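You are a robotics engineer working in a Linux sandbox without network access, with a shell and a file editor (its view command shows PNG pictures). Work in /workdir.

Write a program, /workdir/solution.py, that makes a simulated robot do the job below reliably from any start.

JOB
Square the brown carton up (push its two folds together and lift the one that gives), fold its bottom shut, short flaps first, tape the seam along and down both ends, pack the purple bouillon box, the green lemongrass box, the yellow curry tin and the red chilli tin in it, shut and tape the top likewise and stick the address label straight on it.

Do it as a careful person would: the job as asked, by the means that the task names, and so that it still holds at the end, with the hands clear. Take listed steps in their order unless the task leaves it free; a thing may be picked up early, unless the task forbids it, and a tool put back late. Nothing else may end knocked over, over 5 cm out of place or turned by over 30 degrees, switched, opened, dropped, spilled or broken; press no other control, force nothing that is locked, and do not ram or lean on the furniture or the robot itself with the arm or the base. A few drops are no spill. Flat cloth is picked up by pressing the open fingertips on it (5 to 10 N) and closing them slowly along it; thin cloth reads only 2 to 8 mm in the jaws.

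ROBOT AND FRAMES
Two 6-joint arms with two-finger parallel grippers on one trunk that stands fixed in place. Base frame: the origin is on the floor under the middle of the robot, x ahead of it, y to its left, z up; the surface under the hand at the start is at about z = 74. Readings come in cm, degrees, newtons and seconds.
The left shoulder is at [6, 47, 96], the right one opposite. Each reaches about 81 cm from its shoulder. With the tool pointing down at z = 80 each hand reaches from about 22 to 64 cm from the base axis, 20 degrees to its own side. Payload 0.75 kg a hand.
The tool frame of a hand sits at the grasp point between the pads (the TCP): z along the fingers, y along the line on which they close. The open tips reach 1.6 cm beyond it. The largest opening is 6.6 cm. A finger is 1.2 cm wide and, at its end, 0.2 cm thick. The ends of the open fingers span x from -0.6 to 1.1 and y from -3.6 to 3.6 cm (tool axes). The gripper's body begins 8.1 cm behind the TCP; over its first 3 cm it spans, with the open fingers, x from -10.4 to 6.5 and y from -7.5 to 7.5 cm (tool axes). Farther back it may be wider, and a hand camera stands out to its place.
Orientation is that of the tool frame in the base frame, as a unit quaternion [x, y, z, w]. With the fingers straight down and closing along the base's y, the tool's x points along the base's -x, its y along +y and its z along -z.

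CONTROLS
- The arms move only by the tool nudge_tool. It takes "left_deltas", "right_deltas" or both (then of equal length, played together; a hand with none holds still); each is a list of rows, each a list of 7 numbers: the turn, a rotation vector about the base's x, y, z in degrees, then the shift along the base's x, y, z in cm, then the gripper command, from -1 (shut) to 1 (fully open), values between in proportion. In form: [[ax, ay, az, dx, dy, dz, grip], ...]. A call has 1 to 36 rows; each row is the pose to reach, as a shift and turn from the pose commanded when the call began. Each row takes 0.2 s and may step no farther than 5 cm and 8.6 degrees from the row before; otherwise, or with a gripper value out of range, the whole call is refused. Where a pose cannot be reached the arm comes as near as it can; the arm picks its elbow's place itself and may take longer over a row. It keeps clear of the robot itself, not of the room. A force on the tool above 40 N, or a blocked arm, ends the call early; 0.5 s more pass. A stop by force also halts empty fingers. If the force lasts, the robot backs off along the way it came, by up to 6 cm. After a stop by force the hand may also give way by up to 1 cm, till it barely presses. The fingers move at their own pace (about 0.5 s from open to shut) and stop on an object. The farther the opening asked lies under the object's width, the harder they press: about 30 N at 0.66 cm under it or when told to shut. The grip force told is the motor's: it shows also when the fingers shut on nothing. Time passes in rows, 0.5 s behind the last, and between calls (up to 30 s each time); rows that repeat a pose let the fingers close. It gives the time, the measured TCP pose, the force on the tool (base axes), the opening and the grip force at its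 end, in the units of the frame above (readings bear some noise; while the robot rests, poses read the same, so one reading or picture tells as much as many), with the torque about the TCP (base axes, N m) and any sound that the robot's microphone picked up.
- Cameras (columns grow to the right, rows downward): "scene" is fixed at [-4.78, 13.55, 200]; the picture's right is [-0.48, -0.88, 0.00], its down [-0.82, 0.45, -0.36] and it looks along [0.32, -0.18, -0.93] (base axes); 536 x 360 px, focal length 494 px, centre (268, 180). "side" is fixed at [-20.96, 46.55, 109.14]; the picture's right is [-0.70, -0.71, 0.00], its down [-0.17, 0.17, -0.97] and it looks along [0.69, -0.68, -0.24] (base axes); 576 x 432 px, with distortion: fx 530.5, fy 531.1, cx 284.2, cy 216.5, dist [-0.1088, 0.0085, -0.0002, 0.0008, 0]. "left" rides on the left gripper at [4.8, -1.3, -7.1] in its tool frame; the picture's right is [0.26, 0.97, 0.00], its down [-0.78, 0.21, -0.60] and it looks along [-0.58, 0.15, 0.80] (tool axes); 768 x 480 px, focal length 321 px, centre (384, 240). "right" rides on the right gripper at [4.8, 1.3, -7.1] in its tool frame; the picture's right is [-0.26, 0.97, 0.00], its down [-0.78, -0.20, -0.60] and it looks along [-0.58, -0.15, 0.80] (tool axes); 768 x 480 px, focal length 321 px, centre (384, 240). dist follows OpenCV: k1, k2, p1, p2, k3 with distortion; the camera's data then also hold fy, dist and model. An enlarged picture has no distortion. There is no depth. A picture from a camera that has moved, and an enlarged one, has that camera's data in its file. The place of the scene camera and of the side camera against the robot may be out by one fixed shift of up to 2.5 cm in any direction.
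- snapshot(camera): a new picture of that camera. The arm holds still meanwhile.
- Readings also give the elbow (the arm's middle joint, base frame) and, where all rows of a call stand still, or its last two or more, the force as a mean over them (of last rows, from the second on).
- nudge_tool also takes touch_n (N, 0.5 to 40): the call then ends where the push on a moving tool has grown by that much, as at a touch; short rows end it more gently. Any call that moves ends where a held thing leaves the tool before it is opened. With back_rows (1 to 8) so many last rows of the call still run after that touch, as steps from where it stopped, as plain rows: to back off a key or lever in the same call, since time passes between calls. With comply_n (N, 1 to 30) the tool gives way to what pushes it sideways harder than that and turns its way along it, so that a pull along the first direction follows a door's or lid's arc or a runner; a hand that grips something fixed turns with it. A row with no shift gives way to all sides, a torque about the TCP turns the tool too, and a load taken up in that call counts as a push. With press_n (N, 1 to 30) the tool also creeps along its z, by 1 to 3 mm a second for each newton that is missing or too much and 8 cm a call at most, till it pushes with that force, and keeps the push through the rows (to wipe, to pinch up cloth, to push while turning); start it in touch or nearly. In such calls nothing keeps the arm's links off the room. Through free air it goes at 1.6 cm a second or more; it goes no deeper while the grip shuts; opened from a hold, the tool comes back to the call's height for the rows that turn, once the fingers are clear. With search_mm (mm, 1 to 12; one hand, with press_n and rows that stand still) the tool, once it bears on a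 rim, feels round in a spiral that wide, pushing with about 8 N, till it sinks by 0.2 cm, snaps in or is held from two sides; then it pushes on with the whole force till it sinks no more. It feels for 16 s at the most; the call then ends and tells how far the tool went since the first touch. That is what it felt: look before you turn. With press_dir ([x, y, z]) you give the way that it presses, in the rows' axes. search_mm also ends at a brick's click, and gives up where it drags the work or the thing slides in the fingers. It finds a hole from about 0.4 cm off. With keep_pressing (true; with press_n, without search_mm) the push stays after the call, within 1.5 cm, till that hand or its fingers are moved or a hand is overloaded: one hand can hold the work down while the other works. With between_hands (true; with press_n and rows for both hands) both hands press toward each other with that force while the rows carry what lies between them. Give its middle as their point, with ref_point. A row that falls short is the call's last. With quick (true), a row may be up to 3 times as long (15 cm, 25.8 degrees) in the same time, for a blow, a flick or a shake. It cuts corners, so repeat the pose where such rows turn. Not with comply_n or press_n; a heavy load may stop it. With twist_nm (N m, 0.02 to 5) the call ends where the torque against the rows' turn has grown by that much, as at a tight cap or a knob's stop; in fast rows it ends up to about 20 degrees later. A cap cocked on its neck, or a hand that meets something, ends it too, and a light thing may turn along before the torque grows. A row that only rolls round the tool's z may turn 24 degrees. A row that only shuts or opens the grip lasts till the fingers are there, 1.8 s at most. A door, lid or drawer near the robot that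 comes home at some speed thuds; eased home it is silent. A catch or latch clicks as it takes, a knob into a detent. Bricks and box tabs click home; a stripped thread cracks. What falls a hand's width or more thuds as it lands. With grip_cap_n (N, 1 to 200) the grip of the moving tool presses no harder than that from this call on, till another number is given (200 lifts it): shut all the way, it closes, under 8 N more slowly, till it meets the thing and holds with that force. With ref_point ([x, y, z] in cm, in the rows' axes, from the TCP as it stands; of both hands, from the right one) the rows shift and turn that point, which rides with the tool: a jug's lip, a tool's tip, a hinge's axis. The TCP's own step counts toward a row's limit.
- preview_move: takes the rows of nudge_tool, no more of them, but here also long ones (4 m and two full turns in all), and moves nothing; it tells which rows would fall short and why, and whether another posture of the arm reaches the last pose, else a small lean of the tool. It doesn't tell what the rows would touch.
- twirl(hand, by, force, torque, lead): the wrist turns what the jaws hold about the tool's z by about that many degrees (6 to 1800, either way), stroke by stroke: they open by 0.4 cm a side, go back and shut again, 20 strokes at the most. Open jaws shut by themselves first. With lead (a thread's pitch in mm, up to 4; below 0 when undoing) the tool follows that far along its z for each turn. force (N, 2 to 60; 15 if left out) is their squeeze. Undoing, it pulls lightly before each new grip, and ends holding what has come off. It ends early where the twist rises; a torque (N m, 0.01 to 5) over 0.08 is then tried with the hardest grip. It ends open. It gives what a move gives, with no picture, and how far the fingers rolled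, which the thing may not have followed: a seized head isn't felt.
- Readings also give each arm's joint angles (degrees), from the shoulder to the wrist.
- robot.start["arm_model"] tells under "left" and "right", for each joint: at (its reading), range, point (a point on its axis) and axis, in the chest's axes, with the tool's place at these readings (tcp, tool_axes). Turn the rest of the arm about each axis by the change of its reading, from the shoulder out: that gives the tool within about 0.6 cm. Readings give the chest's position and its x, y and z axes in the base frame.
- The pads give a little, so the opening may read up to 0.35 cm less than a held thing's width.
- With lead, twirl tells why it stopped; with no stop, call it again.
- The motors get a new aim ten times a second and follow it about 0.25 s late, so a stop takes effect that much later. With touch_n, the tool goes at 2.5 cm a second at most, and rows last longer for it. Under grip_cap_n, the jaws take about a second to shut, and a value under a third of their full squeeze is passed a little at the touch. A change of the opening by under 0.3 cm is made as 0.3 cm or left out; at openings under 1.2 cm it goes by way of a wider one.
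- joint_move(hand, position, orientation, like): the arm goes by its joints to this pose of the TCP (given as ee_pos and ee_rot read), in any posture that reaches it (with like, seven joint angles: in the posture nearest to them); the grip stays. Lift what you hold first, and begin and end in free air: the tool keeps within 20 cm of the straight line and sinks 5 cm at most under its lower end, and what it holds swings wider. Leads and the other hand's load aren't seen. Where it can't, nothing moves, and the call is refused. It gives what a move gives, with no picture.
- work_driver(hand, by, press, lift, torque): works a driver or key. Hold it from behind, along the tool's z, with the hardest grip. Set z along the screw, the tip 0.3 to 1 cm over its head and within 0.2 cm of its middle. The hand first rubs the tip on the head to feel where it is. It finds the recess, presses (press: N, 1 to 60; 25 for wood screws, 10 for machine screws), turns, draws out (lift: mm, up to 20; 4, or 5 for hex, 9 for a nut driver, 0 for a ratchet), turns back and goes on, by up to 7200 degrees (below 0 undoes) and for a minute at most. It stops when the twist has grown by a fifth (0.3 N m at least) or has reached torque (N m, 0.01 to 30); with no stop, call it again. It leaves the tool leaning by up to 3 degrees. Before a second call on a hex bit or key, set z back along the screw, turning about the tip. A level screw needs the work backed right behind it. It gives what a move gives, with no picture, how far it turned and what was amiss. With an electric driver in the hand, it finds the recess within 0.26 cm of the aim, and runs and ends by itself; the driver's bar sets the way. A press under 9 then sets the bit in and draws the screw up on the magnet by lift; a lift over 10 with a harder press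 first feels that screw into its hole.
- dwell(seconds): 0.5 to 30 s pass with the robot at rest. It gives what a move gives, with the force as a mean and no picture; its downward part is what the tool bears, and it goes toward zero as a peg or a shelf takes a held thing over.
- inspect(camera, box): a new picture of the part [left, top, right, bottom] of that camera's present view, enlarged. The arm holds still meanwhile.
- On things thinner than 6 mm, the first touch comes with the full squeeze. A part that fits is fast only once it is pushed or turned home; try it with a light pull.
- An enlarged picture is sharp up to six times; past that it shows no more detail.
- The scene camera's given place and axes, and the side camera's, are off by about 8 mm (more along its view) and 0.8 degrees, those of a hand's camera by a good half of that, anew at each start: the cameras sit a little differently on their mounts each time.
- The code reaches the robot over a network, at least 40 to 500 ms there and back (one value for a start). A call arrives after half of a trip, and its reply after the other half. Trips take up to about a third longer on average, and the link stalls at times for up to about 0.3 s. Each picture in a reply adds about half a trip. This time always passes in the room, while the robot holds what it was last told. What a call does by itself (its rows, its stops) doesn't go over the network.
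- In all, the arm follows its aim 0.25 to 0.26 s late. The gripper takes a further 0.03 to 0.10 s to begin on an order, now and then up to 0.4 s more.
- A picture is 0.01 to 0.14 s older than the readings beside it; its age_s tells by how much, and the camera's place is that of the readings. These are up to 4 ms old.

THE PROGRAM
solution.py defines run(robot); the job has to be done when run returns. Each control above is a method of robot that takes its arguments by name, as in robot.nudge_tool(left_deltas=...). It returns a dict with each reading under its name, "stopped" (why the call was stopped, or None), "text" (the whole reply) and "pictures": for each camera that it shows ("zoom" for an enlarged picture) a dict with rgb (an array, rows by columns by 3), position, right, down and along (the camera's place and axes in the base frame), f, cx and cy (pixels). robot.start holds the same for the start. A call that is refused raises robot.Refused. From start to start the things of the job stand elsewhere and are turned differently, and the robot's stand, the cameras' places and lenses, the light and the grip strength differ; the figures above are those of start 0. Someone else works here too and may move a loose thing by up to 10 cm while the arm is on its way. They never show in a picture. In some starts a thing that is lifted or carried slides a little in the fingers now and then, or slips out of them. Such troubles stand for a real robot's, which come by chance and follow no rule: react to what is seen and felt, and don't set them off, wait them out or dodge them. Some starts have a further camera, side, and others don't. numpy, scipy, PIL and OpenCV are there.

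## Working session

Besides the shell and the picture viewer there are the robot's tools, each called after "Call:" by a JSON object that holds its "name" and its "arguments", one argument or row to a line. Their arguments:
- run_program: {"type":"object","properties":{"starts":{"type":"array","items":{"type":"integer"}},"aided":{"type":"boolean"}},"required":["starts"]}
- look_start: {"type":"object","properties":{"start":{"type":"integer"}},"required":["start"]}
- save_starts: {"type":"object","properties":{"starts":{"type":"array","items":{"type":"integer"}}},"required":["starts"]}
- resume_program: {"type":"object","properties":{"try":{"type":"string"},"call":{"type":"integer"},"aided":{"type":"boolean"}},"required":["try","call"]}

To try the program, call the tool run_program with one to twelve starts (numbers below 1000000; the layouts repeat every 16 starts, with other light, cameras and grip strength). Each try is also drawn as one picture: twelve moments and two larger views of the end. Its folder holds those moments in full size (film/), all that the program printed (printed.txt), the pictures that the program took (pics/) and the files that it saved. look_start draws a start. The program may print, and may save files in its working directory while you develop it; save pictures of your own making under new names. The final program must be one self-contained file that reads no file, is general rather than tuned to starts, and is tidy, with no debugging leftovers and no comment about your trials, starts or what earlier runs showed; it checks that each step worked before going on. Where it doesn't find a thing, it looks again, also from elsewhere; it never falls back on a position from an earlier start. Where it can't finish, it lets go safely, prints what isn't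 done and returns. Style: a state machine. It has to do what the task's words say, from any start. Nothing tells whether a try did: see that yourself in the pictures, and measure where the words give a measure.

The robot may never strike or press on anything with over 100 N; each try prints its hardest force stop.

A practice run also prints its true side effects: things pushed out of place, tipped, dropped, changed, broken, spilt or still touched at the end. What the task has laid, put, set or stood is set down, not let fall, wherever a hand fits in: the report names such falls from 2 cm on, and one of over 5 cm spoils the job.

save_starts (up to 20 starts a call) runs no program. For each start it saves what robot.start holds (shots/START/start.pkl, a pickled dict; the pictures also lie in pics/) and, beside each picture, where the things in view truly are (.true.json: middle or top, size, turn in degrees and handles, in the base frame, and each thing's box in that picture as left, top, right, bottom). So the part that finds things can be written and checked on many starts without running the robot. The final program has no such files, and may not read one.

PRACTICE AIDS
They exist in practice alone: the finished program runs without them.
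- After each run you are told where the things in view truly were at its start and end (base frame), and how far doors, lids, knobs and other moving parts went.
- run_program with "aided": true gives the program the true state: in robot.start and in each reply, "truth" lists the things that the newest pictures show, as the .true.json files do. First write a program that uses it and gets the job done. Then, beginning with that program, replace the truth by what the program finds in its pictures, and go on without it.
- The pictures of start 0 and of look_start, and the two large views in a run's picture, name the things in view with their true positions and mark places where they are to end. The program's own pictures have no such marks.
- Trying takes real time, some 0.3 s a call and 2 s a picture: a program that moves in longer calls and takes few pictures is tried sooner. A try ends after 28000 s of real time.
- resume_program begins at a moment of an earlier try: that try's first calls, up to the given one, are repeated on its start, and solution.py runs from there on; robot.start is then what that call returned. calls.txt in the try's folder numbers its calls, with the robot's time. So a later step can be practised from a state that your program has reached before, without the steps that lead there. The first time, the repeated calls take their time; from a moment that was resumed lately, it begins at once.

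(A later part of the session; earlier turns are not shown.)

```bash
cd /workdir; sed -n 1,480p src/p6_job.py
```

```text
# ------------------------------------------------------------------- the job

TASKS = ('square the carton', 'fold its bottom', 'tape its bottom', 'pack the goods', 'fold its top', 'tape its top', 'stick the label on')
PINCH_U, SCOOP_TILT, SCOOP_DEPTH, TUBE, BENT, FLAP_LOAD = 13.0, 50, 2.3, 25.2, 7, 6.8
GUN_ANGLE, RESCUES, PATIENCE = 41, 4, 22
CLASP = V(11.35 - 3.3 * sind(40), 3.3 * cosd(40) - 7.85, 0)


class Job(Bench):
    """Each state is a method that does one step, checks it and names the next state."""

    # Where to go on after trouble in a state, if not in the same one.
    AFTER_TROUBLE = dict(calibrate='survey', stand_up='make_room', square='make_room', long_flaps='short_flaps',
                         fetch_gun='find_gun', hang_gun='find_gun', tape='find_gun', return_gun='find_gun', check_tape='hold_shut')

    def __init__(self, robot):
        super().__init__(robot)
        self.done, self.depth, self.gun_home, self.gun_grip, self.sag = 0, None, None, None, None
        self.taped, self.rescues = False, 0

    def run(self, state='survey'):
        effort = {}
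        while state:
            stage = state, self.done, len(self.packed)
            effort[stage] = effort.get(stage, 0) + 1
            if effort[stage] > PATIENCE:
                self.let_go()
                break
            try:
                state = getattr(self, state)()
            except (Trouble, self.hands.robot.Refused) as trouble:
                print(f'{state}: {trouble}')
                effort[stage] += 3
                self.let_go()
                state = self.AFTER_TROUBLE.get(state, state)
        left_over = TASKS[self.done:] + ('put the gun back',) * (self.gun_home is not None)
        print(f'Not done: {", ".join(left_over)}.' if left_over else 'The carton is packed, taped and labelled.')

    def let_go(self):
        """Put down what is held, open the hands and take them away; each part is tried whatever the others do."""
        def clear(arm):
            arm.held = np.zeros((0, 3))
            arm.goal = arm.pose
            arm.grip(min(OPEN, arm.width + 2.5), grip_cap_n=200)
            if self.hands.room(arm, arm.q) < 3 or arm.tip[2] < TABLE + 15:
                back = shifted(arm.goal, -4 * arm.goal[:3, 2])
                arm.move([back, shifted(back, Z * 6)], cm=1.5, loaded=True)

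        def attempt(step, *args):
            try:
                step(*args)
            except (Trouble, self.hands.robot.Refused) as trouble:
                print(f'while letting go: {trouble}')
        put_back, self.put_back = self.put_back, None
        for _ in range(2):
            if put_back and any(arm.jaws == 0 and arm.width > 1.4 for arm in self.hands.arms):
                attempt(put_back)
        for step, arm in product((clear, self.park), (self.right, self.left)):
            attempt(step, arm)

    # Looking round

    def survey(self):
        self.eyes.forget()
        self.hands.obstacles = {'unseen': [block(np.eye(4), (19, 85), (-100, 100), (0, 84))]}
        self.park(self.left, self.right)
        for view in self.views(self.flat.region, self.hands.arms):
            place = self.flat.seek(view)
            if place is not None:
                self.eyes.errors[30:] = place
                if self.eyes.calibrate(view if view.arm else self.eyes.scene(at(on_table(*place), FLAT_CARTON), 9), FLAT_CARTON):
                    return 'calibrate'
        raise Trouble('did not find the flat carton')

    def calibrate(self):
        """Picture the carton from widely different postures, which shows each joint's offset."""
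        middle, rng = at(on_table(*self.eyes.errors[30:]), (7.5, 0, 0)), self.hands.rng
        for arm in self.hands.arms:
            postures = []
            while len(postures) < 40:
                eye = middle + rng.uniform((max(-24, 21 - middle[0]), -25, 22), (14, 25, 38)) + Y * 8 * arm.sign
                T = arm.look_pose(eye, middle + rng.normal(0, (4, 4, 0)), heading(rng.uniform(0, 360)) + Z * rng.uniform(-0.3, 0.5))
                postures += [q for q in arm.postures(T) if arm.margin(q) > 8 and abs(q[3]) < 120 and self.hands.room(arm, q) > 5][:1]
            spread, chosen = np.array(postures) * (1, 1, 1, 0.6, 1, 0.3), [0]
            while len(chosen) < 9:
                chosen.append(int(np.linalg.norm(spread[:, None] - spread[chosen], axis=2).min(1).argmax()))
            fitted = 0
            while chosen:
                k = min(chosen, key=lambda k: np.abs(postures[k] - arm.q).sum())
                chosen.remove(k)
                arm.travel(postures[k])
                self.hands.call('dwell', seconds=0.5)
                fitted += self.eyes.calibrate(self.eyes.hand(arm, balance=True), FLAT_CARTON)
            self.park(arm)
            if fitted < 6:
                raise Trouble(f'the {arm.side} camera\'s pictures of the carton do not agree')
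        return 'take_stock'

    def take_stock(self):
        for things in ([self.flat], self.goods + [self.label], [self.gun]):
            self.locate(things, self.hands.arms)
        del self.hands.obstacles['unseen']
        self.edge = min(thing.points[:, 0].min() for thing in self.goods + [self.flat])
        self.border = min(22, max(good.points[:, 1].max() for good in self.goods) + 2.5)
        self.work = V(np.clip(self.edge + 11.5, 40, 41), -14.5, -46)
        return 'make_room'

    # Squaring the carton

    @staticmethod
    def scoop_pose(T, v, z):
        return T @ tip_pose(aim(tilt(Y, SCOOP_TILT), X), V(PINCH_U, v, z), 3.5)

    @staticmethod
    def raising(T, table, *stages):
        """Tool poses under the carton's near edge, by its angle, by how far its far edge has slid on and by the opening."""
        return [T @ pose(aim(tilt(Y, min(SCOOP_TILT, 92 - BENT - a)), X), V(PINCH_U, 12.7 + slid, table + 0.5) - TUBE * V(0, cosd(a), -sind(a)))
                @ pose(p=(0, -width / 2, SCOOP_DEPTH - TIP)) for a, slid, width in stages]

    def scoop_path(self, T):
        return [self.scoop_pose(T, -13.8, z) for z in (8, 0)] + self.raising(T, 0, (5, 0, OPEN), (45, 1, 0), (90, -13, 0))

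    def holding_down(self, T, blocks):
        """The left hand's way down onto the flat carton, as near to the right hand as it reaches, or None."""
        for x, y in ((3, -2), (1, -3), (-1, -4), (-3, -4)):
            p = at(T, (x, y, 1.2))
            for lean in (25, 35, 44):
                path = [tip_pose(aim(tilt((p - self.left.shoulder) * (1, 1, 0), lean), -Z), p + Z * z) for z in (7, 0)]
                if self.hands.allows(self.left, path, blocks, OPEN):
                    return path
        return None

    def sweep(self, place):
        """Places that the flat carton passes on its way to a new one. It turns with the hand only while it slides,
        so a turn on the spot goes by a detour toward the robot."""
        start, end = (T @ pose(p=7.5 * X) for T in (self.flat.pose, on_table(*place)))
        cm, degrees = gap(start, end)
        detour = -4 * X * (cm < 4 and degrees > 2)
        return [place_of(shifted(blend(start, end, t), detour * (1 - abs(2 * t - 1))) @ pose(p=-7.5 * X)) for t in np.linspace(0, 1, 5)]

    def in_the_way(self, blocks):
        return [good for good in self.goods if distance(blocks, at(good.pose, good.hull)).min() < 0.4]

    def scoop_place(self):
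        """The nearest place of the flat carton at which the right hand has room to scoop it up."""
        rim = grid(*self.flat.extents[0][:2], (1, 1), 9)[::9]
        fixed, now = self.gun.blocks() + self.label.blocks(), at(self.flat.pose, rim)
        low, high = np.minimum(now.min(0), (0, -49, 0)), np.maximum(now.max(0), (63, 20, 99))
        room = min(0.8, distance(fixed, now).min() - 0.05)
        moves = [(np.hypot(x, y) + 0.3 * abs(a), x, y, a) for x in np.arange(-9, 18, 1.5) for y in np.arange(-12, 13, 1.5) for a in range(-24, 41, 4)]
        best = None
        for cost, x, y, a in sorted(moves):
            if best and cost > best[0]:
                break
            middle = at(self.flat.pose, 7.5 * X) + (x, y, 0)
            place = place_of(pose(turn(Z, self.flat.place[2] + a), middle) @ pose(p=-7.5 * X))
            T, spare = on_table(*place), 0.9 * (cost > 0)
            start = self.scoop_pose(T, -13.8, 0)
            hand = at(start, self.right.shapes[-1])
            if min(start[0, 3] - self.edge + 1.5, distance(FURNITURE[1:], hand).min() + 0.3, distance(fixed, hand).min() - 0.5) < spare:
                continue
            hold = self.right.plan(self.scoop_path(T))[0] > 5 + spare * 3 and self.holding_down(shifted(T, V(1, -1, 0) * (0.4 + 0.6 * spare)), fixed)
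            if not hold:
                continue
            way = self.sweep(place)
            swept = np.vstack([at(on_table(*p), rim) for p in way])
            if distance(fixed, swept).min() > room and (swept >= low - 0.1).all() and (swept <= high + 0.1).all():
                blocks = [b for p in way[1:] if cost > 0 for b in self.flat.blocks(p)]
                blocks += [block(T, (2, 22), (-28, -12), (0, 5)), block(hold[1], (-3, 8), (-4, 4), (-12, -6))]
                cost += 7 * len(self.in_the_way(blocks))
                if not best or cost < best[0]:
                    best = cost, place, blocks
        if not best:
            raise Trouble('no room to pick the carton up')
        return best[1:]

    def make_room(self):
        """Clear the goods from where the carton is worked on, and draw it to where it can be picked up."""
        self.park(self.left, self.right)
        self.locate([self.flat] + self.goods, self.hands.arms)
        place, needed = self.scoop_place()
        needed += [block(on_table(*self.work), (-15, 15), (-15, 15), (0, 18), 15)]
        blocking = self.in_the_way(needed) or [good for good in self.goods if not self.gettable(good, good.place)]
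        if blocking:
            if not any(self.move_aside(good, needed) for good in blocking):
                self.no_plan('no free place for the goods')
            return 'make_room'
        if norm(place - self.flat.place) < 0.1:
            return 'stand_up'
        arm, old = self.right, self.flat.place
        away = bearing(at(self.flat.pose, 7.5 * X) - arm.shoulder) - old[2]
        K = tip_pose(aim(tilt(heading(away), 15), -heading(away)), V(7.5, 0, 1.0))
        arm.grip(OPEN, hold=0)
        arm.goto([shifted(self.flat.pose @ K, Z * 6), on_table(*place) @ K])
        self.sight(self.flat, arm)
        arm.move(shifted(self.flat.pose @ K, Z * 1.0))
        arm.feel(-Z, 3)
        sink = arm.goal[2, 3] - (self.flat.pose @ K)[2, 3] - 0.3
        arm.move([shifted(on_table(*p) @ K, Z * sink) for p in self.sweep(place)], cm=1, deg=3, loaded=True)
        arm.shift(Z * 7, loaded=True)
        self.park(arm)
        self.locate([self.flat], self.hands.arms)
        if norm(self.flat.place - place) > 0.7 * norm(old - place) + 0.7:
            raise Trouble('the carton did not follow the hand')
        return 'make_room'

    def stand_up(self):
        """While the left hand holds the carton down, slide a finger under its back flap; raise it on its far edge and grip it."""
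        left, arm = self.hands.arms
        self.hands.move({}, {left: OPEN, arm: OPEN}, hold=0)
        arm.goto(self.scoop_path(self.flat.pose))
        self.sight(self.flat, arm)
        hold = self.holding_down(self.flat.pose, self.hands.blocks(['carton']))
        if not hold:
            raise Trouble('no place to hold the carton down')
        left.goto(hold)
        left.move(shifted(hold[1], Z * 0.8), cm=2)
        left.feel(-Z, 3.5)
        press = -Z * 2.3 + unit((left.shoulder - left.tip) * (1, 1, 0)) * 1.3
        left.shift(press, cm=0.8, loaded=True)
        self.sight(self.flat, arm)
        arm.move(self.scoop_pose(self.flat.pose, -13.8, 0.8), cm=2)
        table = at(arm.feel(-Z, 3), (0, 3.5, TIP))[2] - TABLE
        eased = max(0.25, arm.lag[2] + arm.force[2] / 32)
        scoop = lambda *steps: [self.scoop_pose(T, v, table + z) for v, z in steps]
        for farther in (0, 0.4, 0.8):
            T = self.flat.pose @ pose(p=Y * farther)
            arm.move(scoop((-14.2, 4.5)) * (farther > 0) + scoop((-13.8 - farther, eased), (-11.8, eased + 0.05)), cm=0.35, loaded=True)
            arm.move(scoop((-11.5, 1.8), (-10.7, 4.5)), cm=0.4, hold=10, loaded=True)
            if -arm.force[2] > FLAP_LOAD:
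                break
        arm.move(scoop((-11.3, 1.0), (-10.3, 0.7)), cm=0.7, loaded=True)
        if arm.lag @ T[:3, 1] > 0.9 or arm.force[2] > 14:
            raise Trouble('the finger did not get under the flap')
        left.move([shifted(left.goal, -1.3 * press), shifted(left.goal, Z * 10 - press)], cm=1.5, loaded=True)
        self.park(left)
        stages = [(a, a / 45, np.interp(a, (10, 33, 37), (OPEN, 1.3, 0))) for a in np.linspace(6, 39, 18)]
        stages += stages[-1:] * 3
        arm.play(self.raising(T, table, *stages), [width for *_, width in stages], loaded=True)
        if not 0.06 < arm.width < 0.55:
            raise Trouble('the back flap is not between the fingers')
        rise = self.raising(T, table, (55, -2, 0), (70, -7, 0), (90, -13, 0))
        arm.move([shifted(R, Z * z) for R, z in zip(rise, (1, 2.5, 2.5))], cm=2, loaded=True, carrying=True)
        arm.shift(Z * (TABLE + TUBE - 1.5 - arm.tip[2]), cm=0.7, loaded=True)
        arm.grip(1.4)
        arm.shift(-Z * 2.3, cm=0.6, loaded=True)
        arm.grip(0, hold=2)
        if arm.width < 0.06:
            raise Trouble('missed the flap')
        self.depth = TABLE + TUBE - arm.tip[2]
        del self.hands.obstacles['carton']
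        return 'square'

    def square(self):
        """With the carton in the air, push its left fold round until the creases stay square; then set it down."""
        left, right = self.hands.arms
        tip_level = TABLE + TUBE - self.depth
        back = pose(turn(Z, -45), (40.3, -13, TABLE + 7))
        held = lambda T: T @ tip_pose(aim(tilt(-Y, BENT), X), V(0, (FLAP - self.depth) * sind(BENT), tip_level - TABLE))
        right.move([shifted(blend(right.goal, held(back), 0.15), Z * 5), held(back)], carrying=True)
        self.hands.obstacles['carton'] = [block(back, (-25, 14), (-1.5, 1.5), (0, TUBE))]

        def post(angle, off=0.0):
            along, out = -heading(angle), heading(angle + 90)
            pointing = -60 + 0.45 * (wrap(bearing(-out) - 45) + 60)
            return tip_pose(aim(heading(pointing), -Z), at(back, -9 * X + 11 * along + (0.4 + off) * out + Z * (TUBE - 9)))
        left.grip(0, hold=0)
        left.goto([shifted(post(0, 8), Z * 6), post(0, 6)] + [post(a) for a in range(0, 140, 20)])
        left.move([post(0, 6), post(0, 1)])
        self.box, first = Box((0, 0, -45), 88, False), 0
        for _ in range(3):
            left.move([post(a) for a in np.linspace(first, 152, 12)], cm=2, hold=5, loaded=True)
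            left.move([post(a) for a in np.linspace(152, 85, 6)[1:]] + [post(80, 3)], loaded=True)
            first = 80
        left.move(post(80, 8))
        down = on_table(*self.work) @ pose(p=(-2, 6.8, 0))
        self.hands.move({left: shifted(left.goal, V(-3, 14, 4)), right: held(down)}, cm=1.5, loaded=True)
        right.grip(4)
        right.move(down @ tip_pose(aim(tilt(Y, 20), X), Z * (TUBE + 3)), loaded=True)
        self.box = Box(self.work, 88, False)
        self.note(self.box)
        self.park(left, right)
        self.see_box()
        if abs(self.box.state[3] - 90) > 9:
            raise Trouble('the carton is not square')
        self.done = 1
        return 'short_flaps'

    # Folding

    def pinch_flap(self, arm, k, x, leans, goal=None, angles=()):
        """Take hold of a flap in a way that lets the hand carry the carton to a goal and turn the flap to the angles.
        Gives the tool's pose in the hinge's frame as a function of the flap's angle."""
        hinge, a0 = self.box.hinge(k), self.box.flaps[k]
        then = hinge if goal is None else on_table(*goal) @ inv(self.box.pose) @ hinge
        path = lambda how: ([hinge @ flap_pinch(a0, *how, r, x) for r in (10.5, 5.3)]
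                            + [then @ flap_pinch(a, *how, 5.3, x) for a in (a0, *angles)])
        how = arm.choose([(camera, lean) for camera in (1, -1) for lean in leans], path)
        arm.grip(5, hold=0)
        arm.goto(path(how))
        self.see_box(arm)
        arm.move(self.box.hinge(k) @ flap_pinch(self.box.flaps[k], *how, 5.3, x), cm=1.5)
        arm.grip(0)
        if arm.width < 0.06:
            raise Trouble('missed the flap')
        return lambda a, r=5.3: flap_pinch(a, *how, r, x)

    def slide_box(self, goal):
        """Slide the open carton by its front flap."""
        box, arm = self.box, self.right
        pinch = self.pinch_flap(arm, FRONT, 3, (-30, -15, 0, 15, 30), goal)
        start, K = box.pose, inv(box.pose) @ arm.goal
        arm.move([blend(start, on_table(*goal), t) @ K for t in np.linspace(0, 1, 7)[1:]], cm=2, loaded=True)
        box.state[:3] = goal
        arm.grip(3)
        arm.move(box.hinge(FRONT) @ pinch(box.flaps[FRONT], 12), loaded=True)
        self.see_box(arm)

    def carry_box(self, goal):
        """Slide the shut carton between both hands, which clasp two opposite edges."""
        box, arms, there = self.box, self.hands.arms, on_table(*goal)

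        def path(arm, lean, camera):
            inward = arm.sign * heading(-40)
            stations = [(0, 2, -5), (0, -3, -4)] + [(t, -3.5, 1.3) for t in (0, 0.3, 0.7, 1)] + [(1, -3, -4), (1, 4, -5)]
            return [blend(box.pose, there, t) @ tip_pose(aim(tilt(inward, lean), camera * Z), inward * press - arm.sign * CLASP + Z * (box.top + z))
                    for t, z, press in stations]
        self.hands.move({}, {arm: OPEN for arm in arms}, hold=0)
        how = {}
        for arm in arms:
            how[arm] = arm.choose([(lean, camera) for lean in (50, 35) for camera in (1, -1)], lambda how: path(arm, *how))
            arm.goto(path(arm, *how[arm]))
        self.see_box(*arms)
        self.hands.move({arm: path(arm, *how[arm])[1:] for arm in arms}, cm=1.2, deg=4, loaded=True)
        box.state[:3] = goal
        self.note(box)
        self.park(*arms)
        self.see_box()

    def centre_box(self):
        """Bring the carton, if it has strayed, to where both hands can work on it."""
        shut = self.box.flaps[FRONT] > 30
        if (gap(self.box.pose, on_table(*self.work)) > ((4.5, 12) if shut else (1.5, 5.5))).any():
            (self.carry_box if shut else self.slide_box)(self.work)

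    def short_flaps(self):
        """Fold each short flap right round to its wall, so that it stays level; the other hand steadies the carton."""
        left, right = self.hands.arms
        box = self.box
        if box.flaps[FRONT] > 30:
            return 'hold_shut' if box.flaps[BACK] > 50 else 'long_flaps'
        self.see_box()
        self.centre_box()
        if RIGHT in box.known:
            pinch = self.pinch_flap(right, RIGHT, 0, (0,), angles=(50,))
            hinge = box.hinge(RIGHT)
            box.known.remove(RIGHT)
            right.move([hinge @ pinch(a) for a in (17, 34, 50)], deg=6, hold=2, loaded=True)
            right.move([hinge @ pinch(a) for a in (35, 20)], hold=0, loaded=True)
            right.grip(OPEN, hold=0)
            right.move(shifted(hinge @ pinch(10), Z * 4.5), loaded=True)
            box.flaps[RIGHT] = 20
            self.see_box(right)
        self.hands.move({}, {left: OPEN, right: OPEN}, hold=0)
        ready = lambda camera, first, out: [fingertip(on_flap(first, r, 1.2, -1.5 * camera), camera, out) for r in (10.5, 5.6)]
        stop = lambda camera, off: fingertip(V(-1.5 * camera, -0.45 - off, -1.2), camera, 35)
        first = {LEFT: min(box.flaps[LEFT], 0) - 8, RIGHT: min(box.flaps[RIGHT], 20) - 8}
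        paths = {(right, RIGHT): lambda c: ready(c, first[RIGHT], 20) + [T for _, T, _ in tuck(c, first[RIGHT], 20)],
                 (left, LEFT): lambda c: [shifted(stop(c, 3), Z * 3), stop(c, 0)] + [T for _, T, _ in tuck(c, first[LEFT], 35)]}
        camera = {}
        for (arm, k), path in paths.items():
            placed = lambda c: [box.hinge(k) @ T for T in path(c)]
            camera[k] = arm.choose((1, -1), placed)
            arm.goto(placed(camera[k]))
        self.see_box(left, right)
        self.hands.move({left: [box.hinge(LEFT) @ stop(camera[LEFT], off) for off in (2, 0)],
                         right: box.hinge(RIGHT) @ ready(camera[RIGHT], first[RIGHT], 20)[1]}, cm=1.5)
        if right.lag[2] < -1.2:
            box.flaps[RIGHT] = 0
            raise Trouble('a finger has landed on the right flap')
        way_back, blocked = {}, False
        for arm, k, out in ((right, RIGHT, 20), (left, LEFT, 35)):
            if arm is left:
                box.flaps[RIGHT] = 90
                self.see_box(left, needed=False)
                box.known.clear()
                left.move([box.hinge(k) @ T for T in (stop(camera[k], 1.5), ready(camera[k], first[k], out)[1])], loaded=True)
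            rows = [(a, box.hinge(k) @ T, width) for a, T, width in tuck(camera[k], first[k], out)]
            _, poses, widths = zip(*rows + rows[-1:] * 4)
            arm.play(poses, widths, loaded=True)
            for _ in range(2):
                if arm.pose[2, 3] - poses[-1][2, 3] > 0.8:
                    arm.grip(widths[-1] + 1.4)
                    arm.move(poses[-1], cm=0.6, loaded=True)
                    arm.grip(widths[-1], hold=3)
            blocked |= arm.lag[2] < -2.2
            rows = [row[1:] for row in rows[::-1] if row[0] >= 88]
            way_back[arm] = rows + [(shifted(rows[-1][0], Z * z), OPEN) for z in (2, 4, 6, 7)]
        self.hands.call('dwell', seconds=4)
        self.hands.play({arm: [T for T, _ in rows] for arm, rows in way_back.items()},
                        {arm: [w for _, w in rows] for arm, rows in way_back.items()}, loaded=True)
        box.flaps[[LEFT, RIGHT]] = 87
        self.hands.move({left: shifted(left.goal, Z * 3 - 7 * box.hinge(LEFT)[:3, 1]), right: shifted(right.goal, Z * 2 - 5 * box.hinge(RIGHT)[:3, 1] - 2 * box.pose[:3, 1])})
        views = self.see_box(left, right)
        box.flaps[[LEFT, RIGHT]] = [box.short_flap_angle(k, views) for k in (LEFT, RIGHT)]
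        if blocked or box.flaps[[LEFT, RIGHT]].min() < 78:
            raise Trouble('a short flap does not stay down')
        return 'long_flaps'

    def long_flaps(self):
        """The left hand holds the back flap while the right one shuts the front flap; then it shuts its own and holds both down.
        Should a finger catch in the seam, the hand is set on anew."""
        left, right = self.hands.arms
        box = self.box

        def front(a, off=0.1):
            p = on_flap(a, np.interp(a, (50, 90), (5.5, 5.3)), off, 1.5) + give(a, 2.2)
            return box.hinge(FRONT) @ fingertip(p, -1, np.interp(a, (50, 90), (22, 28)))

        def back(p, roll, width):
            R = aim(tilt(-X, 45), X)
            return box.hinge(BACK) @ tip_pose(turn(X, -roll) @ R, p + 5 * X, -np.sign(R[1, 1]) * width / 2)
        pinch = lambda a: back(on_flap(a, 5.3, -BOARD / 2) + Y * max(a, 0) / 60, a, 0)
        push = [(V(0, y, z), roll, width) for y, z, roll, width in
                ((6.1, 2.3, 54, 0.9), (6.5, 2.0, 48, 1.5), (6.9, 1.7, 42, 2.1), (7.1, 1.3, 36, 2.7), (7.1, 0.9, 30, 3.3), (7.1, 0.4, 24, 3.9),
                 (7.0, -0.1, 18, 4.5), (6.8, -0.7, 12, 4.5), (6.5, -1.3, 6, 4.5), (6.1, -2.0, 0, 4.5), (5.6, -2.6, 0, 4.5), (5.3, -3, 0, 4.5))]
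        box.flaps[[FRONT, BACK]] = np.minimum(box.flaps[[FRONT, BACK]], 50)
        self.centre_box()
        self.hands.move({}, {left: 5, right: OPEN}, hold=0)
        a, b = min(box.flaps[FRONT], 45), min(box.flaps[BACK], 45)
        right.goto([front(a, 4), front(a), front(45), front(90)])
        left.goto([pinch(b) @ pose(p=-6.5 * Z), pinch(b), pinch(60), back(*push[-1])])
        self.see_box(left, right)
        a, b = min(box.flaps[FRONT], 45), min(box.flaps[BACK], 45)
        self.hands.move({left: pinch(b), right: front(a, 1.5)}, cm=1.5)
        left.grip(0)
        if left.width < 0.06:
            raise Trouble('missed the back flap')
        b = min(b, 2)
        left.move(pinch(b), loaded=True)
        right.move([front(x) for x in np.r_[np.arange(a, 88, 15), 90, 96]], cm=0.8, loaded=True)
        if norm(right.lag) > 2.5:
            raise Trouble('the front flap is stuck')
        box.flaps[[FRONT, BACK]] = 90, b
        self.see_box(left, needed=False)
        self.hands.move({left: [pinch(x) for x in (15, 30, 45, 60)], right: front(96)}, deg=6, loaded=True)
        box.flaps[BACK] = 30
        push += push[-1:] * 3
        left.play([back(*row) for row in push], [width for *_, width in push], loaded=True)
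        box.flaps[BACK] = 90
        if left.lag @ box.pose[:3, 1] < -0.7:
            left.move([back(V(0, 6, 2), 0, 4.5), back(*push[-1])], cm=1, hold=3, loaded=True)
        self.check_shut()
        right.shift(Z * 10 - 3 * box.pose[:3, 1], loaded=True)
        self.note(box)
        self.park(right)
        self.see_box(left)
        self.done = 5 if box.upright else 2
        return 'fetch_gun'

    def check_shut(self):
        """The left hand, which presses on both flaps, must have come to rest astride the seam at the height of shut flaps."""
        if abs(self.left.tip[2] - TABLE - self.box.top - 0.2) > 1 or abs(self.left.lag @ self.box.pose[:3, 1]) > 1.5:
            raise Trouble('the long flaps are not shut')
        self.box.flaps[:], self.box.known = 90, {FRONT, RIGHT, BACK, LEFT}

    # Taping

    def gun_lift(self, home):
        """From the grip on the lying gun's handle: up, half round so that the camera is below, and tilted out."""
        arm, box = self.right, self.box
        grip, R = home[:3, 3], home[:3, :3]
        aside = at(box.pose, (19, -3, box.top + 22))
        first, last = bearing(grip - arm.shoulder), bearing(aside - arm.shoulder)
        above = lambda t: arm.shoulder + heading(first + t * (last - first)) * 38 + Z * 21
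        path = [pose(R, grip + (above(0) - grip) * (1 - cosd(a), 1 - cosd(a), sind(a))) for a in (20, 40, 60, 90)]
        total = (box.state[2] - 90 - bearing(R[:, 0])) % 360 - 360 * (wrap(bearing(R[:, 0]) - first) < 0)
        path += [pose(turn(Z, total * k / 4) @ R, above(k / 8)) for k in range(1, 5)]
```

```bash
cd /workdir; sed -n 480,960p src/p6_job.py
```

```text
        path += [pose(turn(Z, total * k / 4) @ R, above(k / 8)) for k in range(1, 5)]
        return path + [pose(box.pose[:3, :3] @ aim(tilt(Y, 55), -Y), aside)]

    def fetch_gun(self):
        """Lift the gun by its handle, so that it hangs nose down."""
        arm, gun, self.taped = self.right, self.gun, False
        self.locate([gun], [arm])
        grip = lambda T, twist: T @ pose(aim(-Z, heading(twist)), HANDLE + Z * (GUN_LEVEL + 0.1))
        path = lambda twist: [shifted(grip(gun.pose, twist), Z * 9), grip(gun.pose, twist)] + self.gun_lift(grip(gun.pose, twist))
        twist = max(range(-16, 17, 2), key=lambda twist: min(arm.plan(path(twist))[0], 4) - abs(twist) / 10)
        arm.grip(OPEN, hold=0)
        arm.goto(path(twist))
        self.sight(gun, arm)
        arm.move(grip(gun.pose, twist), cm=1.5)
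        arm.grip(0, grip_cap_n=200)
        if not 1.4 < arm.width < 3:
            raise Trouble('missed the gun\'s handle')
        if self.gun_home is None:
            self.gun_home = grip(gun.pose, twist)
        self.gun_grip, self.put_back = pose(aim(V(cosd(GUN_ANGLE), 0, -sind(GUN_ANGLE)), X), HANDLE - Z * 0.4), self.lay_gun
        arm.move(path(twist)[2:], deg=8, loaded=True, carrying=True)
        del self.hands.obstacles[gun.name]
        return 'hang_gun'

    def hang_gun(self):
        """Measure how the gun hangs; in a lighter grip, swivel it to the angle at which the arm reaches both ends of the carton."""
        arm, wrist = self.right, pose(p=-HAND * Z)
        show = self.with_gun(17, 2.5, 3)
        for swivels in range(3):
            arm.move(show, cm=2.5, deg=4, hold=3, loaded=True, carrying=True)
            if not self.see_gun(range(-30, 57, 2)):
                raise Trouble('cannot see how the gun hangs')
            miss = np.degrees(np.arccos(self.gun_grip[0, 2])) - GUN_ANGLE
            if abs(miss) < 5 or swivels == 2:
                break
            arm.grip(0, grip_cap_n=6)
            arm.move(show @ wrist @ pose(turn(Y, 15 * np.sign(miss) - 2)) @ inv(wrist), deg=3, hold=3, loaded=True, carrying=True)
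            arm.grip(0, grip_cap_n=200)
            self.gun_grip = self.gun_grip @ pose(turn(Y, miss))
        self.sag = np.zeros(3)
        self.roll((17, 2.5, 3), cm=1.5)
        self.see_gun()
        return 'tape'

    def with_gun(self, x, z, lean, push=0.0):
        """Tool pose that sets the roller at x and z and has it push along the seam; arm, wrist and pads give under that."""
        T = gun_pose(x, z, lean) @ self.gun_grip
        moment = push * (T[2, 3] - z) + 1.6 * (x - T[0, 3])
        return self.box.pose @ pose(turn(Y, -0.06 * moment) @ T[:3, :3], T[:3, 3] + V(0.39 * push, 0.14 * abs(push), self.box.top))

    def lean_in_reach(self, x, z):
        """The gun's lean beyond the left wall. The elbow must stay bent, as a straight arm reads its friction as a great force."""
        return next((lean for lean in range(58, 49, -1) if self.right.postures(self.with_gun(x, z, lean))[0][2] > 47), 49)

    def see_gun(self, swivels=(0, -3, 3)):
        """Fit the gun's pose in the hand, starting from the likeliest of some turns about the line between the pads; tells whether it is seen."""
        tool, G = self.right.pose, inv(self.gun_grip)
        views = [self.eyes.hand(self.left), self.eyes.scene(at(tool @ G, GUN_TAPE), 8)]
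        model = lambda x: at(tool @ nudged(x, np.zeros(3)) @ G, GUN_TAPE)
        start = likeliest(views, 'tape', model, [V(0, 0, 0, 0, a, 0) for a in sorted(swivels, key=abs)])
        fit = Fit(views, 'tape', model, start, (0.4, 0.3, 0.4, 1.5, 3, 1.5), 16)
        seen = fit.share > 0.17 and fit.count > 20
        if seen:
            self.gun_grip = inv(nudged(fit.x, np.zeros(3)) @ G)
            self.right.held = at(inv(self.gun_grip), GUN_TAPE.reshape(-1, 3)[::3])
        return seen

    def roll(self, *waypoints, borne=False, cm=0.6, deg=3):
        """Move the roller through places given as for with_gun; unless the carton bears it, note how far it trails."""
        arm, roller = self.right, at(inv(self.gun_grip), ROLLER)
        arm.move([shifted(self.with_gun(*w), self.sag) for w in waypoints], cm=cm, deg=deg, loaded=True, carrying=True)
        if not borne:
            self.sag = at(arm.goal, roller) - at(arm.pose, roller)

    def hear(self, sound, otherwise):
        if sound not in self.hands.heard:
            raise Trouble(otherwise)

    def dab(self, x, z, lean, push):
        """Tap the roller briskly on an end wall; tells whether it met the wall and whether tape came off the roll."""
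        side = np.sign(x)
        self.roll((x + 2.2 * side, z, lean), cm=1.5, deg=5)
        self.roll((x, z, lean, -side * push), borne=True, cm=4.8, deg=8.4)
        met, heard = -side * self.right.lag @ self.box.pose[:3, 0] > 0.55, self.hands.heard
        self.roll((x + 2.2 * side, z, lean), borne=True, cm=2, deg=5)
        return met, 'rip' in heard + self.hands.heard

    def stick(self, x, levels, lean, pushes):
        """Dab at two levels. Where the tape does not take, dab again: lower if the roller went over the rim, else harder
        and for another swivel of the gun, which is measured at the right wall and tried out at the left one."""
        misses, lower, taken = 0, 0.0, False
        for level, swivels in zip(levels, ((-1, 0, -3, -3, 10), (0, 0))):
            for k, swivel in enumerate(swivels):
                if x < 0:
                    self.gun_grip = self.gun_grip @ pose(turn(Y, swivel))
                elif k:
                    self.see_gun()
                z = level - lower + np.clip(-3.4 - level, -0.1 * k, 0.2 * k)
                met, took = self.dab(x, z, lean, pushes[min(misses, len(pushes) - 1)])
                taken |= took
                if took:
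                    break
                if met or taken or x > 0:
                    misses += 1
                else:
                    lower += 0.6
            if not taken:
                raise Trouble('the tape does not stick to the wall')

    def tape(self):
        """Lay the tape up the right wall, along the seam and down the left wall, then tip the blade into it.
        Tape that is being laid is heard ripping off its roll. As far as the dabs pry the jaws apart, the gun droops in them."""
        left, end = self.left, 11 + BOARD + 1.2
        self.roll((end + 2.5, -3.5, -6), cm=1.5, deg=4)
        self.stick(end, (-4.5, -1.7), -6, (3.5, 4.5, 5.5, 6))
        self.roll((end + 1, 2.5, 0), (10, 2.4, 5), cm=1.2)
        self.see_box(left, needed=False)
        self.see_gun()
        self.roll((10, -1, 5), (1, -1, 5), borne=True)
        self.hear('rip', 'the tape did not stick to the seam')
        top = self.box.pose @ pose(p=Z * self.box.top)
        brace = lambda camera, y, z: top @ tip_pose(aim(tilt(V(0.9, -1, 0), 45), camera * V(1, 0.9, 0)), V(-4, y, z), camera * OPEN / 2)
        way = lambda camera: [brace(camera, 11, 7), brace(camera, 8, 2.5), brace(camera, 5.3, 1.2), brace(camera, 5.8, -3.8)]
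        left.move([shifted(left.goal, Z * 8), shifted(left.goal, top[:3, :3] @ V(-4, 6, 11))], OPEN, cm=1.5, loaded=True)
        camera = left.choose((1, -1), way)
        left.goto(way(camera))
        left.move(way(camera)[1:], cm=1.2, loaded=True)
        self.see_box(left, needed=False)
        self.roll((-10.4, -1, 8), (-10.4, 1.8, 8), borne=True)
        lean = self.lean_in_reach(-end - 2.2, 1.8)
        self.roll((-end - 2.2, 1.8, lean), cm=2, deg=5)
        width = self.right.width
        self.stick(-end, (-1.6, -3.2), lean, (3.8, 4.4, 4.8))
        x, z = -end, -4.3 + np.clip(4 * (self.right.width - width), 0, 0.8)
        for lean in (45, 38, 34, 31, 29, 27, 23):
            self.roll((x, z, lean, 3.2), borne=True)
            if 'snap' in self.hands.heard:
                break
            x += np.clip(1.2 - self.right.lag @ self.box.pose[:3, 0], 0, 0.5)
        self.hear('snap', 'the blade did not cut the tape')
        self.roll((-14.5, -4.5, 35), (-15, 2.5, 42), cm=1.5, deg=6)
        self.taped = True
        left.move(way(camera)[2::-1], loaded=True)
        return 'return_gun'

    @property
    def gun_bed(self):
        """The pose in which the gun lay when it was taken."""
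        return on_table(*place_of(self.gun_home @ pose(np.diag([1, -1, -1]), HANDLE * (-1, 1, 0))))

    def lay_gun(self):
        """Set the gun's nose on the table where it lay, and lower the handle."""
        arm, home = self.right, self.gun_home
        if arm.width < 1.4:
            raise Trouble('the gun has slipped from the hand')
        x = at(inv(self.box.pose), at(arm.pose @ inv(self.gun_grip), ROLLER))[0]
        out = min(4, 46 - norm((home[:3, 3] - arm.shoulder)[:2]))
        lay = [shifted(home, home[:3, 0] * s + Z * (z - 3)) for s, z in
               ((out, 26), (out, 19.5), (out - 3.4, 16.3), (out - 6.5, 12), ((out - 6.5) / 2, 7.3), (0, 3.2))]
        over = [self.with_gun(max(x, -11), 4, 25 * (x < 0)), self.with_gun(max(x, 0), 4, 0), self.with_gun(14, 4, 0)]
        arm.move(over + self.gun_lift(home)[-2:2:-1] + lay[:1], deg=8, loaded=True, carrying=True)
        arm.move(lay[1:], cm=1.5, loaded=True, carrying=True)
        arm.held = np.zeros((0, 3))
        arm.grip(OPEN)
        arm.shift(Z * 11, loaded=True)
        self.gun.place = place_of(self.gun_bed)
        self.note(self.gun)

    def return_gun(self):
        self.park(self.left)
        self.put_back = None
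        self.lay_gun()
        return 'find_gun'

    def find_gun(self):
        """Check that the gun is back in its place; if it has fallen, see where and how it lies, and rescue it."""
        self.park(self.left, self.right)
        guns = [Gun(roll, (20, 78, -68, -2), range(-180, 180, 4)) for roll in (0, 180, -90)]
        for view in self.views(guns[0].region, [self.right]) if self.gun_home is not None else ():
            lying = max(guns[:2], key=lambda gun: gun.match(view))
            gun = next((gun for gun in (lying, guns[2]) if self.confirm(gun, view, gun.seek(view))), None)
            if gun is None:
                continue
            if gun.roll == 0 and (gap(gun.pose, self.gun_bed) < (3.5, 15)).all():
                self.gun.place, self.gun_home = gun.place, None
            elif self.rescues < RESCUES:
                self.rescues += 1
                self.rescue_gun(gun)
                return 'find_gun'
            break
        return 'check_tape' if self.taped else 'hold_shut'

    def rescue_gun(self, gun):
        """Lift the gun by the end of its handle, so that it hangs, and lay it in its place: with its hub up if the arm can turn it so,
        else the other way up for a second go. If it stood on its edge, tip it over there."""
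        arm, bed = self.right, self.gun_bed
        high = arm.shoulder + unit((bed[:3, 3] - arm.shoulder) * (1, 1, 0)) * 38 + Z * 21

        def approach(roll, x, twist, lean, camera):
            p = at(gun.rest, V(x, HANDLE[1], 0))
            grip = gun.pose @ pose(turn(X, roll) @ aim(tilt(X, lean), camera * heading(twist)), V(*p[:2], max(p[2], 2.5)))
            return [shifted(grip, Z * 7), grip]

        def path(flip, hold, short, skew, round_about):
            (over, grip), x, camera = approach(*hold), hold[1], hold[-1]
            nose = lambda a, z: V(15.4 - short * a / 72, HANDLE[1], z)
            lay = [bed @ pose(turn(Z, skew)) @ pose(aim(tilt(X, b), camera * flip * X), nose(a, z) + turn(Y, a) @ V(x - 15.4, 0, GUN_LEVEL))
                   for a, z, b in ((72, 5, 35), (72, 0, 35), (55, 0, 25), (38, 0, 10), (20, 0, 0), (0, 0.2, -10))]
            if gun.standing:
                lay[-1] = pose(turn(bed[:3, 0], 45 * flip) @ lay[-1][:3, :3], lay[-1][:3, 3] + Z * 1.5)
            R, p, yaw = grip[:3, :3], grip[:3, 3], wrap(bearing(lay[0][:3, 1]) - bearing(grip[:3, 1]))
            yaw -= 360 * np.sign(yaw) * round_about
            lift = [pose(R, p + (high - p) * (1 - cosd(a), 1 - cosd(a), sind(a))) for a in (20, 40, 60)]
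            swing = [pose(turn(Z, yaw * t) @ aim(-Z, R[:, 0]), high) for t in np.linspace(0, 1, 7)]
            return [over, grip] + lift + swing + lay

        def free(way, *parts):
            """The hand may go farther to the side of the table than elsewhere, as far as the gun's own place was free."""
            blocks, hand = self.hands.blocks([gun.name]) + list(parts), np.vstack([at(T, arm.shapes[5]) for T in way])
            return (distance(blocks + FURNITURE[:2] + arm.base, hand).min() > 0.35
                    and self.hands.allows(arm, way, blocks, 5, min(-2.5, bed[1, 3] - 8 + SIDE)))
        self.see_box()
        holds = product((0, 20, -20, 40, -40), (-13.3, -11, -8.5), (0, 14, -14), (0, 20, -20, 40, -40, 55), (1, -1))
        holds = [hold for hold in holds if free(approach(*hold), *gun.blocks()[1:])]
        plans = product((-1, 1) if gun.roll == 180 else (1, -1), holds[:40], (0, 8), (0, 9, -9), (0, 1))
        how = next((how for how in plans if free(path(*how))), None)
        if how is None:
            raise Trouble('no way to get at the fallen gun')
        arm.grip(5, hold=0)
        arm.goto(path(*how))
        self.sight(gun, arm)
        way = path(*how)
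        arm.move(way[1], cm=1.5)
        arm.grip(0, grip_cap_n=200)
        if not 1.4 < arm.width < 3.8:
            raise Trouble('missed the gun\'s handle')

        def lower():
            arm.move(way[-6:], cm=1.5, loaded=True, carrying=True)
            arm.grip(5)
        self.put_back = lower
        arm.move(way[2:-5], cm=2, loaded=True, carrying=True)
        self.put_back = None
        lower()
        arm.shift(Z * 11, loaded=True)
        self.gun.place = place_of(bed)
        self.note(self.gun)

    def check_tape(self):
        box = self.box
        self.see_box()
        self.centre_box()
        seam = at(box.pose, [(x, y, box.top) for x in np.arange(-10.5, 11, 0.5) for y in (-0.7, 0.7)])
        aside = box.pose[:3, 1] * 4.7
        views, ends = [self.eyes.scene(box.points)], []
        self.hands.move({}, {arm: OPEN for arm in self.hands.arms}, hold=0)
        for arm in self.hands.arms:
            end = at(box.pose, [(-11.35 * arm.sign, y, box.top - z) for z in (0.8, 1.6, 2.4, 3.2) for y in (-0.7, 0.7)])
            sides = [box.pose[:3, :3] @ V(-x * arm.sign, y, 14) for x in (11, 16) for y in (-6, 0, 6)]
            views.append(self.peek(arm, end.mean(0), sides))
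            ends.append(coverage(views[-1], end, aside))
            self.park(arm)
        if max(coverage(view, seam, aside) for view in views) < 0.93 or min(ends) < 0.85:
            raise Trouble('the tape does not cover the seam and both ends')
        self.done = 6 if box.upright else 3
        return 'stick_label' if box.upright else 'turn_over'

    def hold_shut(self):
        """After trouble with the shutting or the taping: press the long flaps down again."""
        box, left = self.box, self.left
        box.known = {LEFT, RIGHT}
        self.see_box()
        self.centre_box()
        press = lambda x, z: box.pose @ tip_pose(aim(tilt(X, 45), -X), V(x, 0, box.top + z))
        left.grip(OPEN, hold=0)
        left.goto([press(-5, 8), press(-6.3, -3)])
        left.move([press(-5, 0.5), press(-6.3, -3)], cm=1, hold=3, loaded=True)
        self.check_shut()
        self.see_box(left)
        return 'fetch_gun'

    # Turning over and packing

    def turn_over(self):
        """Clasp two opposite edges, roll the carton over about the line between the hands and set it down."""
        box, spot, last = self.box, V(self.work[0], self.work[1] + 1.5), -88
        self.see_box()

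        def clasp(arm, middle, line, roll, pitch, press):
            B = pose(turn(heading(line), roll) @ turn(Z, line - bearing(CLASP)), middle)
            inward = arm.sign * heading(-40)
            R = B[:3, :3] @ aim(inward, Z)
            return tip_pose(turn(np.cross(Z, R[:, 2]), 90 - pitch) @ R, at(B, -arm.sign * CLASP + inward * press))

        def legs(way):
            a, b, c = at(box.pose, Z * 11.5), V(43, -8, TABLE + 23), V(*spot, TABLE + 6.4)
            line = box.state[2] + bearing(CLASP)
            return [[(a + Z * 5, line, 0, 50, -5.5), (a, line, 0, 50, -4.5)], [(a, line, 0, 50, 1.3)],
                    [(a + Z * 5, line, 0, 50, 1.3), (b, -85, 0, 90, 1.6)], [(b, -85, way * r, 90, 1.6) for r in range(30, 181, 30)],
                    [(c + Z * 7, last, 180, 50, 1.3), (c, last, 180, 50, 1.3)],
                    [(c, last, 180, 50, -1), (c + Z * 2, last, 180, 48, -4.5), (c + Z * 8, last, 180, 48, -7)]]
        path = lambda arm, way: [clasp(arm, *x) for leg in legs(way) for x in leg]
        way = max((1, -1), key=lambda way: min(arm.plan(path(arm, way))[0] for arm in self.hands.arms))
        self.hands.move({}, {arm: OPEN for arm in self.hands.arms}, hold=0)
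        for arm in self.hands.arms:
            arm.goto(path(arm, way))
        self.see_box(*self.hands.arms)
        for k, (leg, cm) in enumerate(zip(legs(way), (2, 1, 2, 2, 1.5, 1.5))):
            self.hands.move({arm: [clasp(arm, *x) for x in leg] for arm in self.hands.arms}, cm=cm, deg=6, loaded=k > 0)
        self.box = Box((*spot, last + bearing(CLASP)), 90, True)
        self.note(self.box)
        return 'open_top'

    def open_top(self):
        """Bend the long flaps outward, so that the hand fits in."""
        left, right = self.hands.arms
        box = self.box
        self.park(left, right)
        self.see_box()
        self.centre_box()
        pinches = {right: (FRONT, self.pinch_flap(right, FRONT, 3, (-30, -15, 0, 15, 30), angles=(-55,))),
                   left: (BACK, self.pinch_flap(left, BACK, 5, (45,), angles=(-55,)))}
        flare = lambda angles, r=5.3, **how: self.hands.move(
            {arm: [box.hinge(k) @ shifted(pinch(a, r), Y * min(0, a + 20) / 15 * (arm is left)) for a in angles]
             for arm, (k, pinch) in pinches.items()}, loaded=True, **how)
        flare((-20, -37, -55), deg=5, hold=6)
        flare((-37, -24))
        self.hands.move({}, {left: 4, right: 4}, loaded=True)
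        flare((-24,), 12.5)
        box.flaps[[FRONT, BACK]] = -24
        self.note(box)
        self.park(left, right)
        self.see_box()
        if box.flaps[[FRONT, BACK]].max() > -14:
            raise Trouble('the top does not stay open')
        return 'pack'

    def packing_path(self, good, K, facing, roll):
        """Tool poses down into the carton: the boxes lie side by side in its middle, clear of the short flaps' swing,
        and each tin stands on a box. The hand rolls to reach a side while its body stays between the flaps."""
        pitch = min(0, 15 - np.degrees(np.arccos(-K[2, 2])))
        path = []
        for z, share in ((19.5 - good.level, 0), (8, 0), (4, 1), (0, 1)):
            T = pose(turn(X, roll * good.row * share) @ turn(Z, facing) @ turn(Y, pitch) @ turn(Z, -bearing(K[:3, 0])))
            foot = V(0, (3.7 if good.round else 3.25) * good.row * share, good.level + z - at(T, good.hull)[:, 2].min())
            path.append(self.box.pose @ shifted(T, foot) @ K)
        return path

    def pack(self):
        arm, box, good = self.right, self.box, self.loose[0]
        self.park(self.left, self.right)
        self.see_box()
        if self.find_inside(good, arm, glance=True):
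            return 'pack' if self.loose else 'short_flaps'
        self.locate(self.loose, self.hands.arms)
        grasps = list(self.packing_grasps(good, good.place))
        if not grasps:
            self.bring_in_reach(good)
            return 'pack'
        K = arm.choose(grasps, lambda K: [good.pose @ K])
        self.take(good, arm, K)
        good.level = self.floor_for(good)

        def worth(how):
            path = self.packing_path(good, K, *how)
            hand = np.vstack([at(T, arm.shapes[round(good.width + 1)]) for T in dense(path, 1.5)])
            return box.room_inside(hand) - how[1] / 50 + min(arm.plan(path)[0], 5)
        try:
            how = max([(facing, roll) for facing in (0, 180) for roll in range(8, 21, 2)], key=worth)
            arm.goto(self.packing_path(good, K, *how))
            self.check_grip(good, arm)
            self.see_box(arm)
            path = self.packing_path(good, K, *how)
            arm.move(path[0])
            arm.settle(path[0], 1)
            bottom, path = path[-1][2, 3], [shifted(T, arm.lag) for T in path]
            arm.move(path[1], cm=2, carrying=True)
            arm.move(path[2:], cm=1.2, loaded=True, carrying=True)
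            if arm.pose[2, 3] - bottom > 0.75:
                path[2:] = [shifted(T, box.pose[:3, 1] * 0.7 * good.row) for T in path[2:]]
                arm.move(path[2:], cm=1.2, loaded=True, carrying=True)
        finally:
            good.level = 0.0
        self.release(good, arm)
        arm.move(path[2::-1], cm=2, loaded=True)
        if not self.find_inside(good, arm):
            raise Trouble(f'the {good.name} is not in the carton')
        return 'pack' if self.loose else 'short_flaps'

    def floor_for(self, good):
        return 2 * BOARD + sum(g.height for g in self.packed if g.row == good.row)

    def find_inside(self, good, arm, glance=False):
        """Look into the carton for a good; one that is found there counts as packed."""
        x, y = self.box.state[:2]
        target = V(x, y, TABLE + 3)
        view = self.eyes.scene(self.box.points) if glance else self.peek(arm, target, [Z * 31 + heading(a) * 2 for a in (0, 180)])
        good.level = self.floor_for(good)
        place = good.seek(view, (x - 10, x + 10, y - 10, y + 10))
        if place is None or (np.abs(at(inv(self.box.pose), V(*place[:2], 0))[:2]) > (10, 6.5)).any():
            good.level = 0.0
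            return False
        good.place = place
        good.fit([view], place)
        self.hands.obstacles.pop(good.name, None)
        self.packed.append(good)
        self.done = 3 if self.loose else 4
        return True

    # The label

    def clear_of_box(self, path):
        """If the left hand would meet the shut carton on a path, slide the carton along its length with that hand's fingertips."""
        box, left = self.box, self.left
        hand = np.vstack([at(T, left.shapes[4]) for T in dense(path, 1)])
        cm = next((cm for cm in (0, 2, 3, 4, 5) if distance(box.blocks(), hand - cm * box.pose[:3, 0]).min() > 1.2), 6)
        if cm:
            poke = lambda x, z: box.pose @ tip_pose(aim(tilt(X, 30), -X), V(x - 11.2, 0, z))
            left.grip(OPEN, hold=0)
            left.goto([poke(-3, 14), poke(-3, 5), poke(cm, 5)])
            left.move([poke(-3, 5), poke(cm, 5), poke(cm - 3, 5), poke(cm - 3, 14)], cm=1, loaded=True)
            box.state[:2] += cm * box.pose[:2, 0]
            self.note(box)
            self.park(left)
            self.see_box()

    def stick_label(self):
        """Draw the label off its feeder, lay it along the back flap and dab it down with the other hand."""
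        left, right = self.hands.arms
        box, label = self.box, self.label
        self.see_box()
        self.locate([label], self.hands.arms)
        flat_hand = aim(tilt(X, 65), -Y)
        end = lambda x, z=0.0: label.pose @ tip_pose(flat_hand, V(x - 5.7, 0, 7.5 + z))
        top = lambda: box.pose @ pose(p=(0, 3, box.top))
        lay = lambda x, z: top() @ tip_pose(flat_hand, V(x, 0, z))
        dab = lambda x, z: top() @ tip_pose(aim(tilt(V(-1, 1, 0), 25), -Y), V(x, 0, z))
        self.clear_of_box([end(-5, 3), end(-2.5), end(1.3), end(-2, 1.5), end(-6, 6)])
        left.grip(3.5, hold=0)
        left.goto([end(-5, 3), end(-3), end(1.3), end(-8, 15), lay(-2.5, 13), lay(-4.4, 0.6)])
        self.sight(label, left)
        left.move(end(-2.5))
        left.settle(end(-2.5), 1)
        left.shift(label.pose[:3, 0] * 3.8, cm=1)
        left.grip(0)
        left.move([end(-2, 1.5), end(-6, 6), end(-8, 15)], cm=0.9, loaded=True)
        right.grip(0, hold=0)
        right.goto([dab(11, 9), dab(3, 0), dab(-4, 0)])
        left.held = grid((-4, 4), (-7, 7), (2, 12), 3)
        left.goto([lay(-2.5, 13), lay(-4.4, 0.6)])
        self.see_box(right, needed=False)
        left.move(lay(-2.5, 11))
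        left.move([lay(-2.5, 6.3), lay(-3.5, 4), lay(-4.4, 0.6)], cm=0.8, loaded=True)
        left.held = np.zeros((0, 3))
        right.move([dab(3.8, 3), dab(3.8, -0.6), dab(3.8, -0.6), dab(3.8, 1.5), dab(0, 1.5), dab(0, -0.6)], cm=1.2, loaded=True)
        left.grip(0.8)
        left.move(lay(-8, 1.2), cm=0.5, loaded=True)
        left.move(lay(-14, 6))
        for x in (-2.5, -4.6):
            right.move([shifted(right.goal, Z * 2.1), dab(x, 1.5), dab(x, -0.6)], cm=1.2, loaded=True)
        right.shift(Z * 8, loaded=True)
        self.park(left, right)
        return 'check_label'

    def check_label(self):
        box, label = self.box, self.label
        self.see_box()
        label.level = box.top - 7.5
        if not label.fit([self.eyes.scene(box.points)], place_of(box.pose @ pose(p=3 * Y)), 2.0, 25):
            raise Trouble('the label is not on the carton')
        if abs(wrap(label.place[2] - box.state[2])) > 6:
            raise Trouble('the label is askew')
        self.done = len(TASKS)
        return None


def run(robot):
    Job(robot).run()
```

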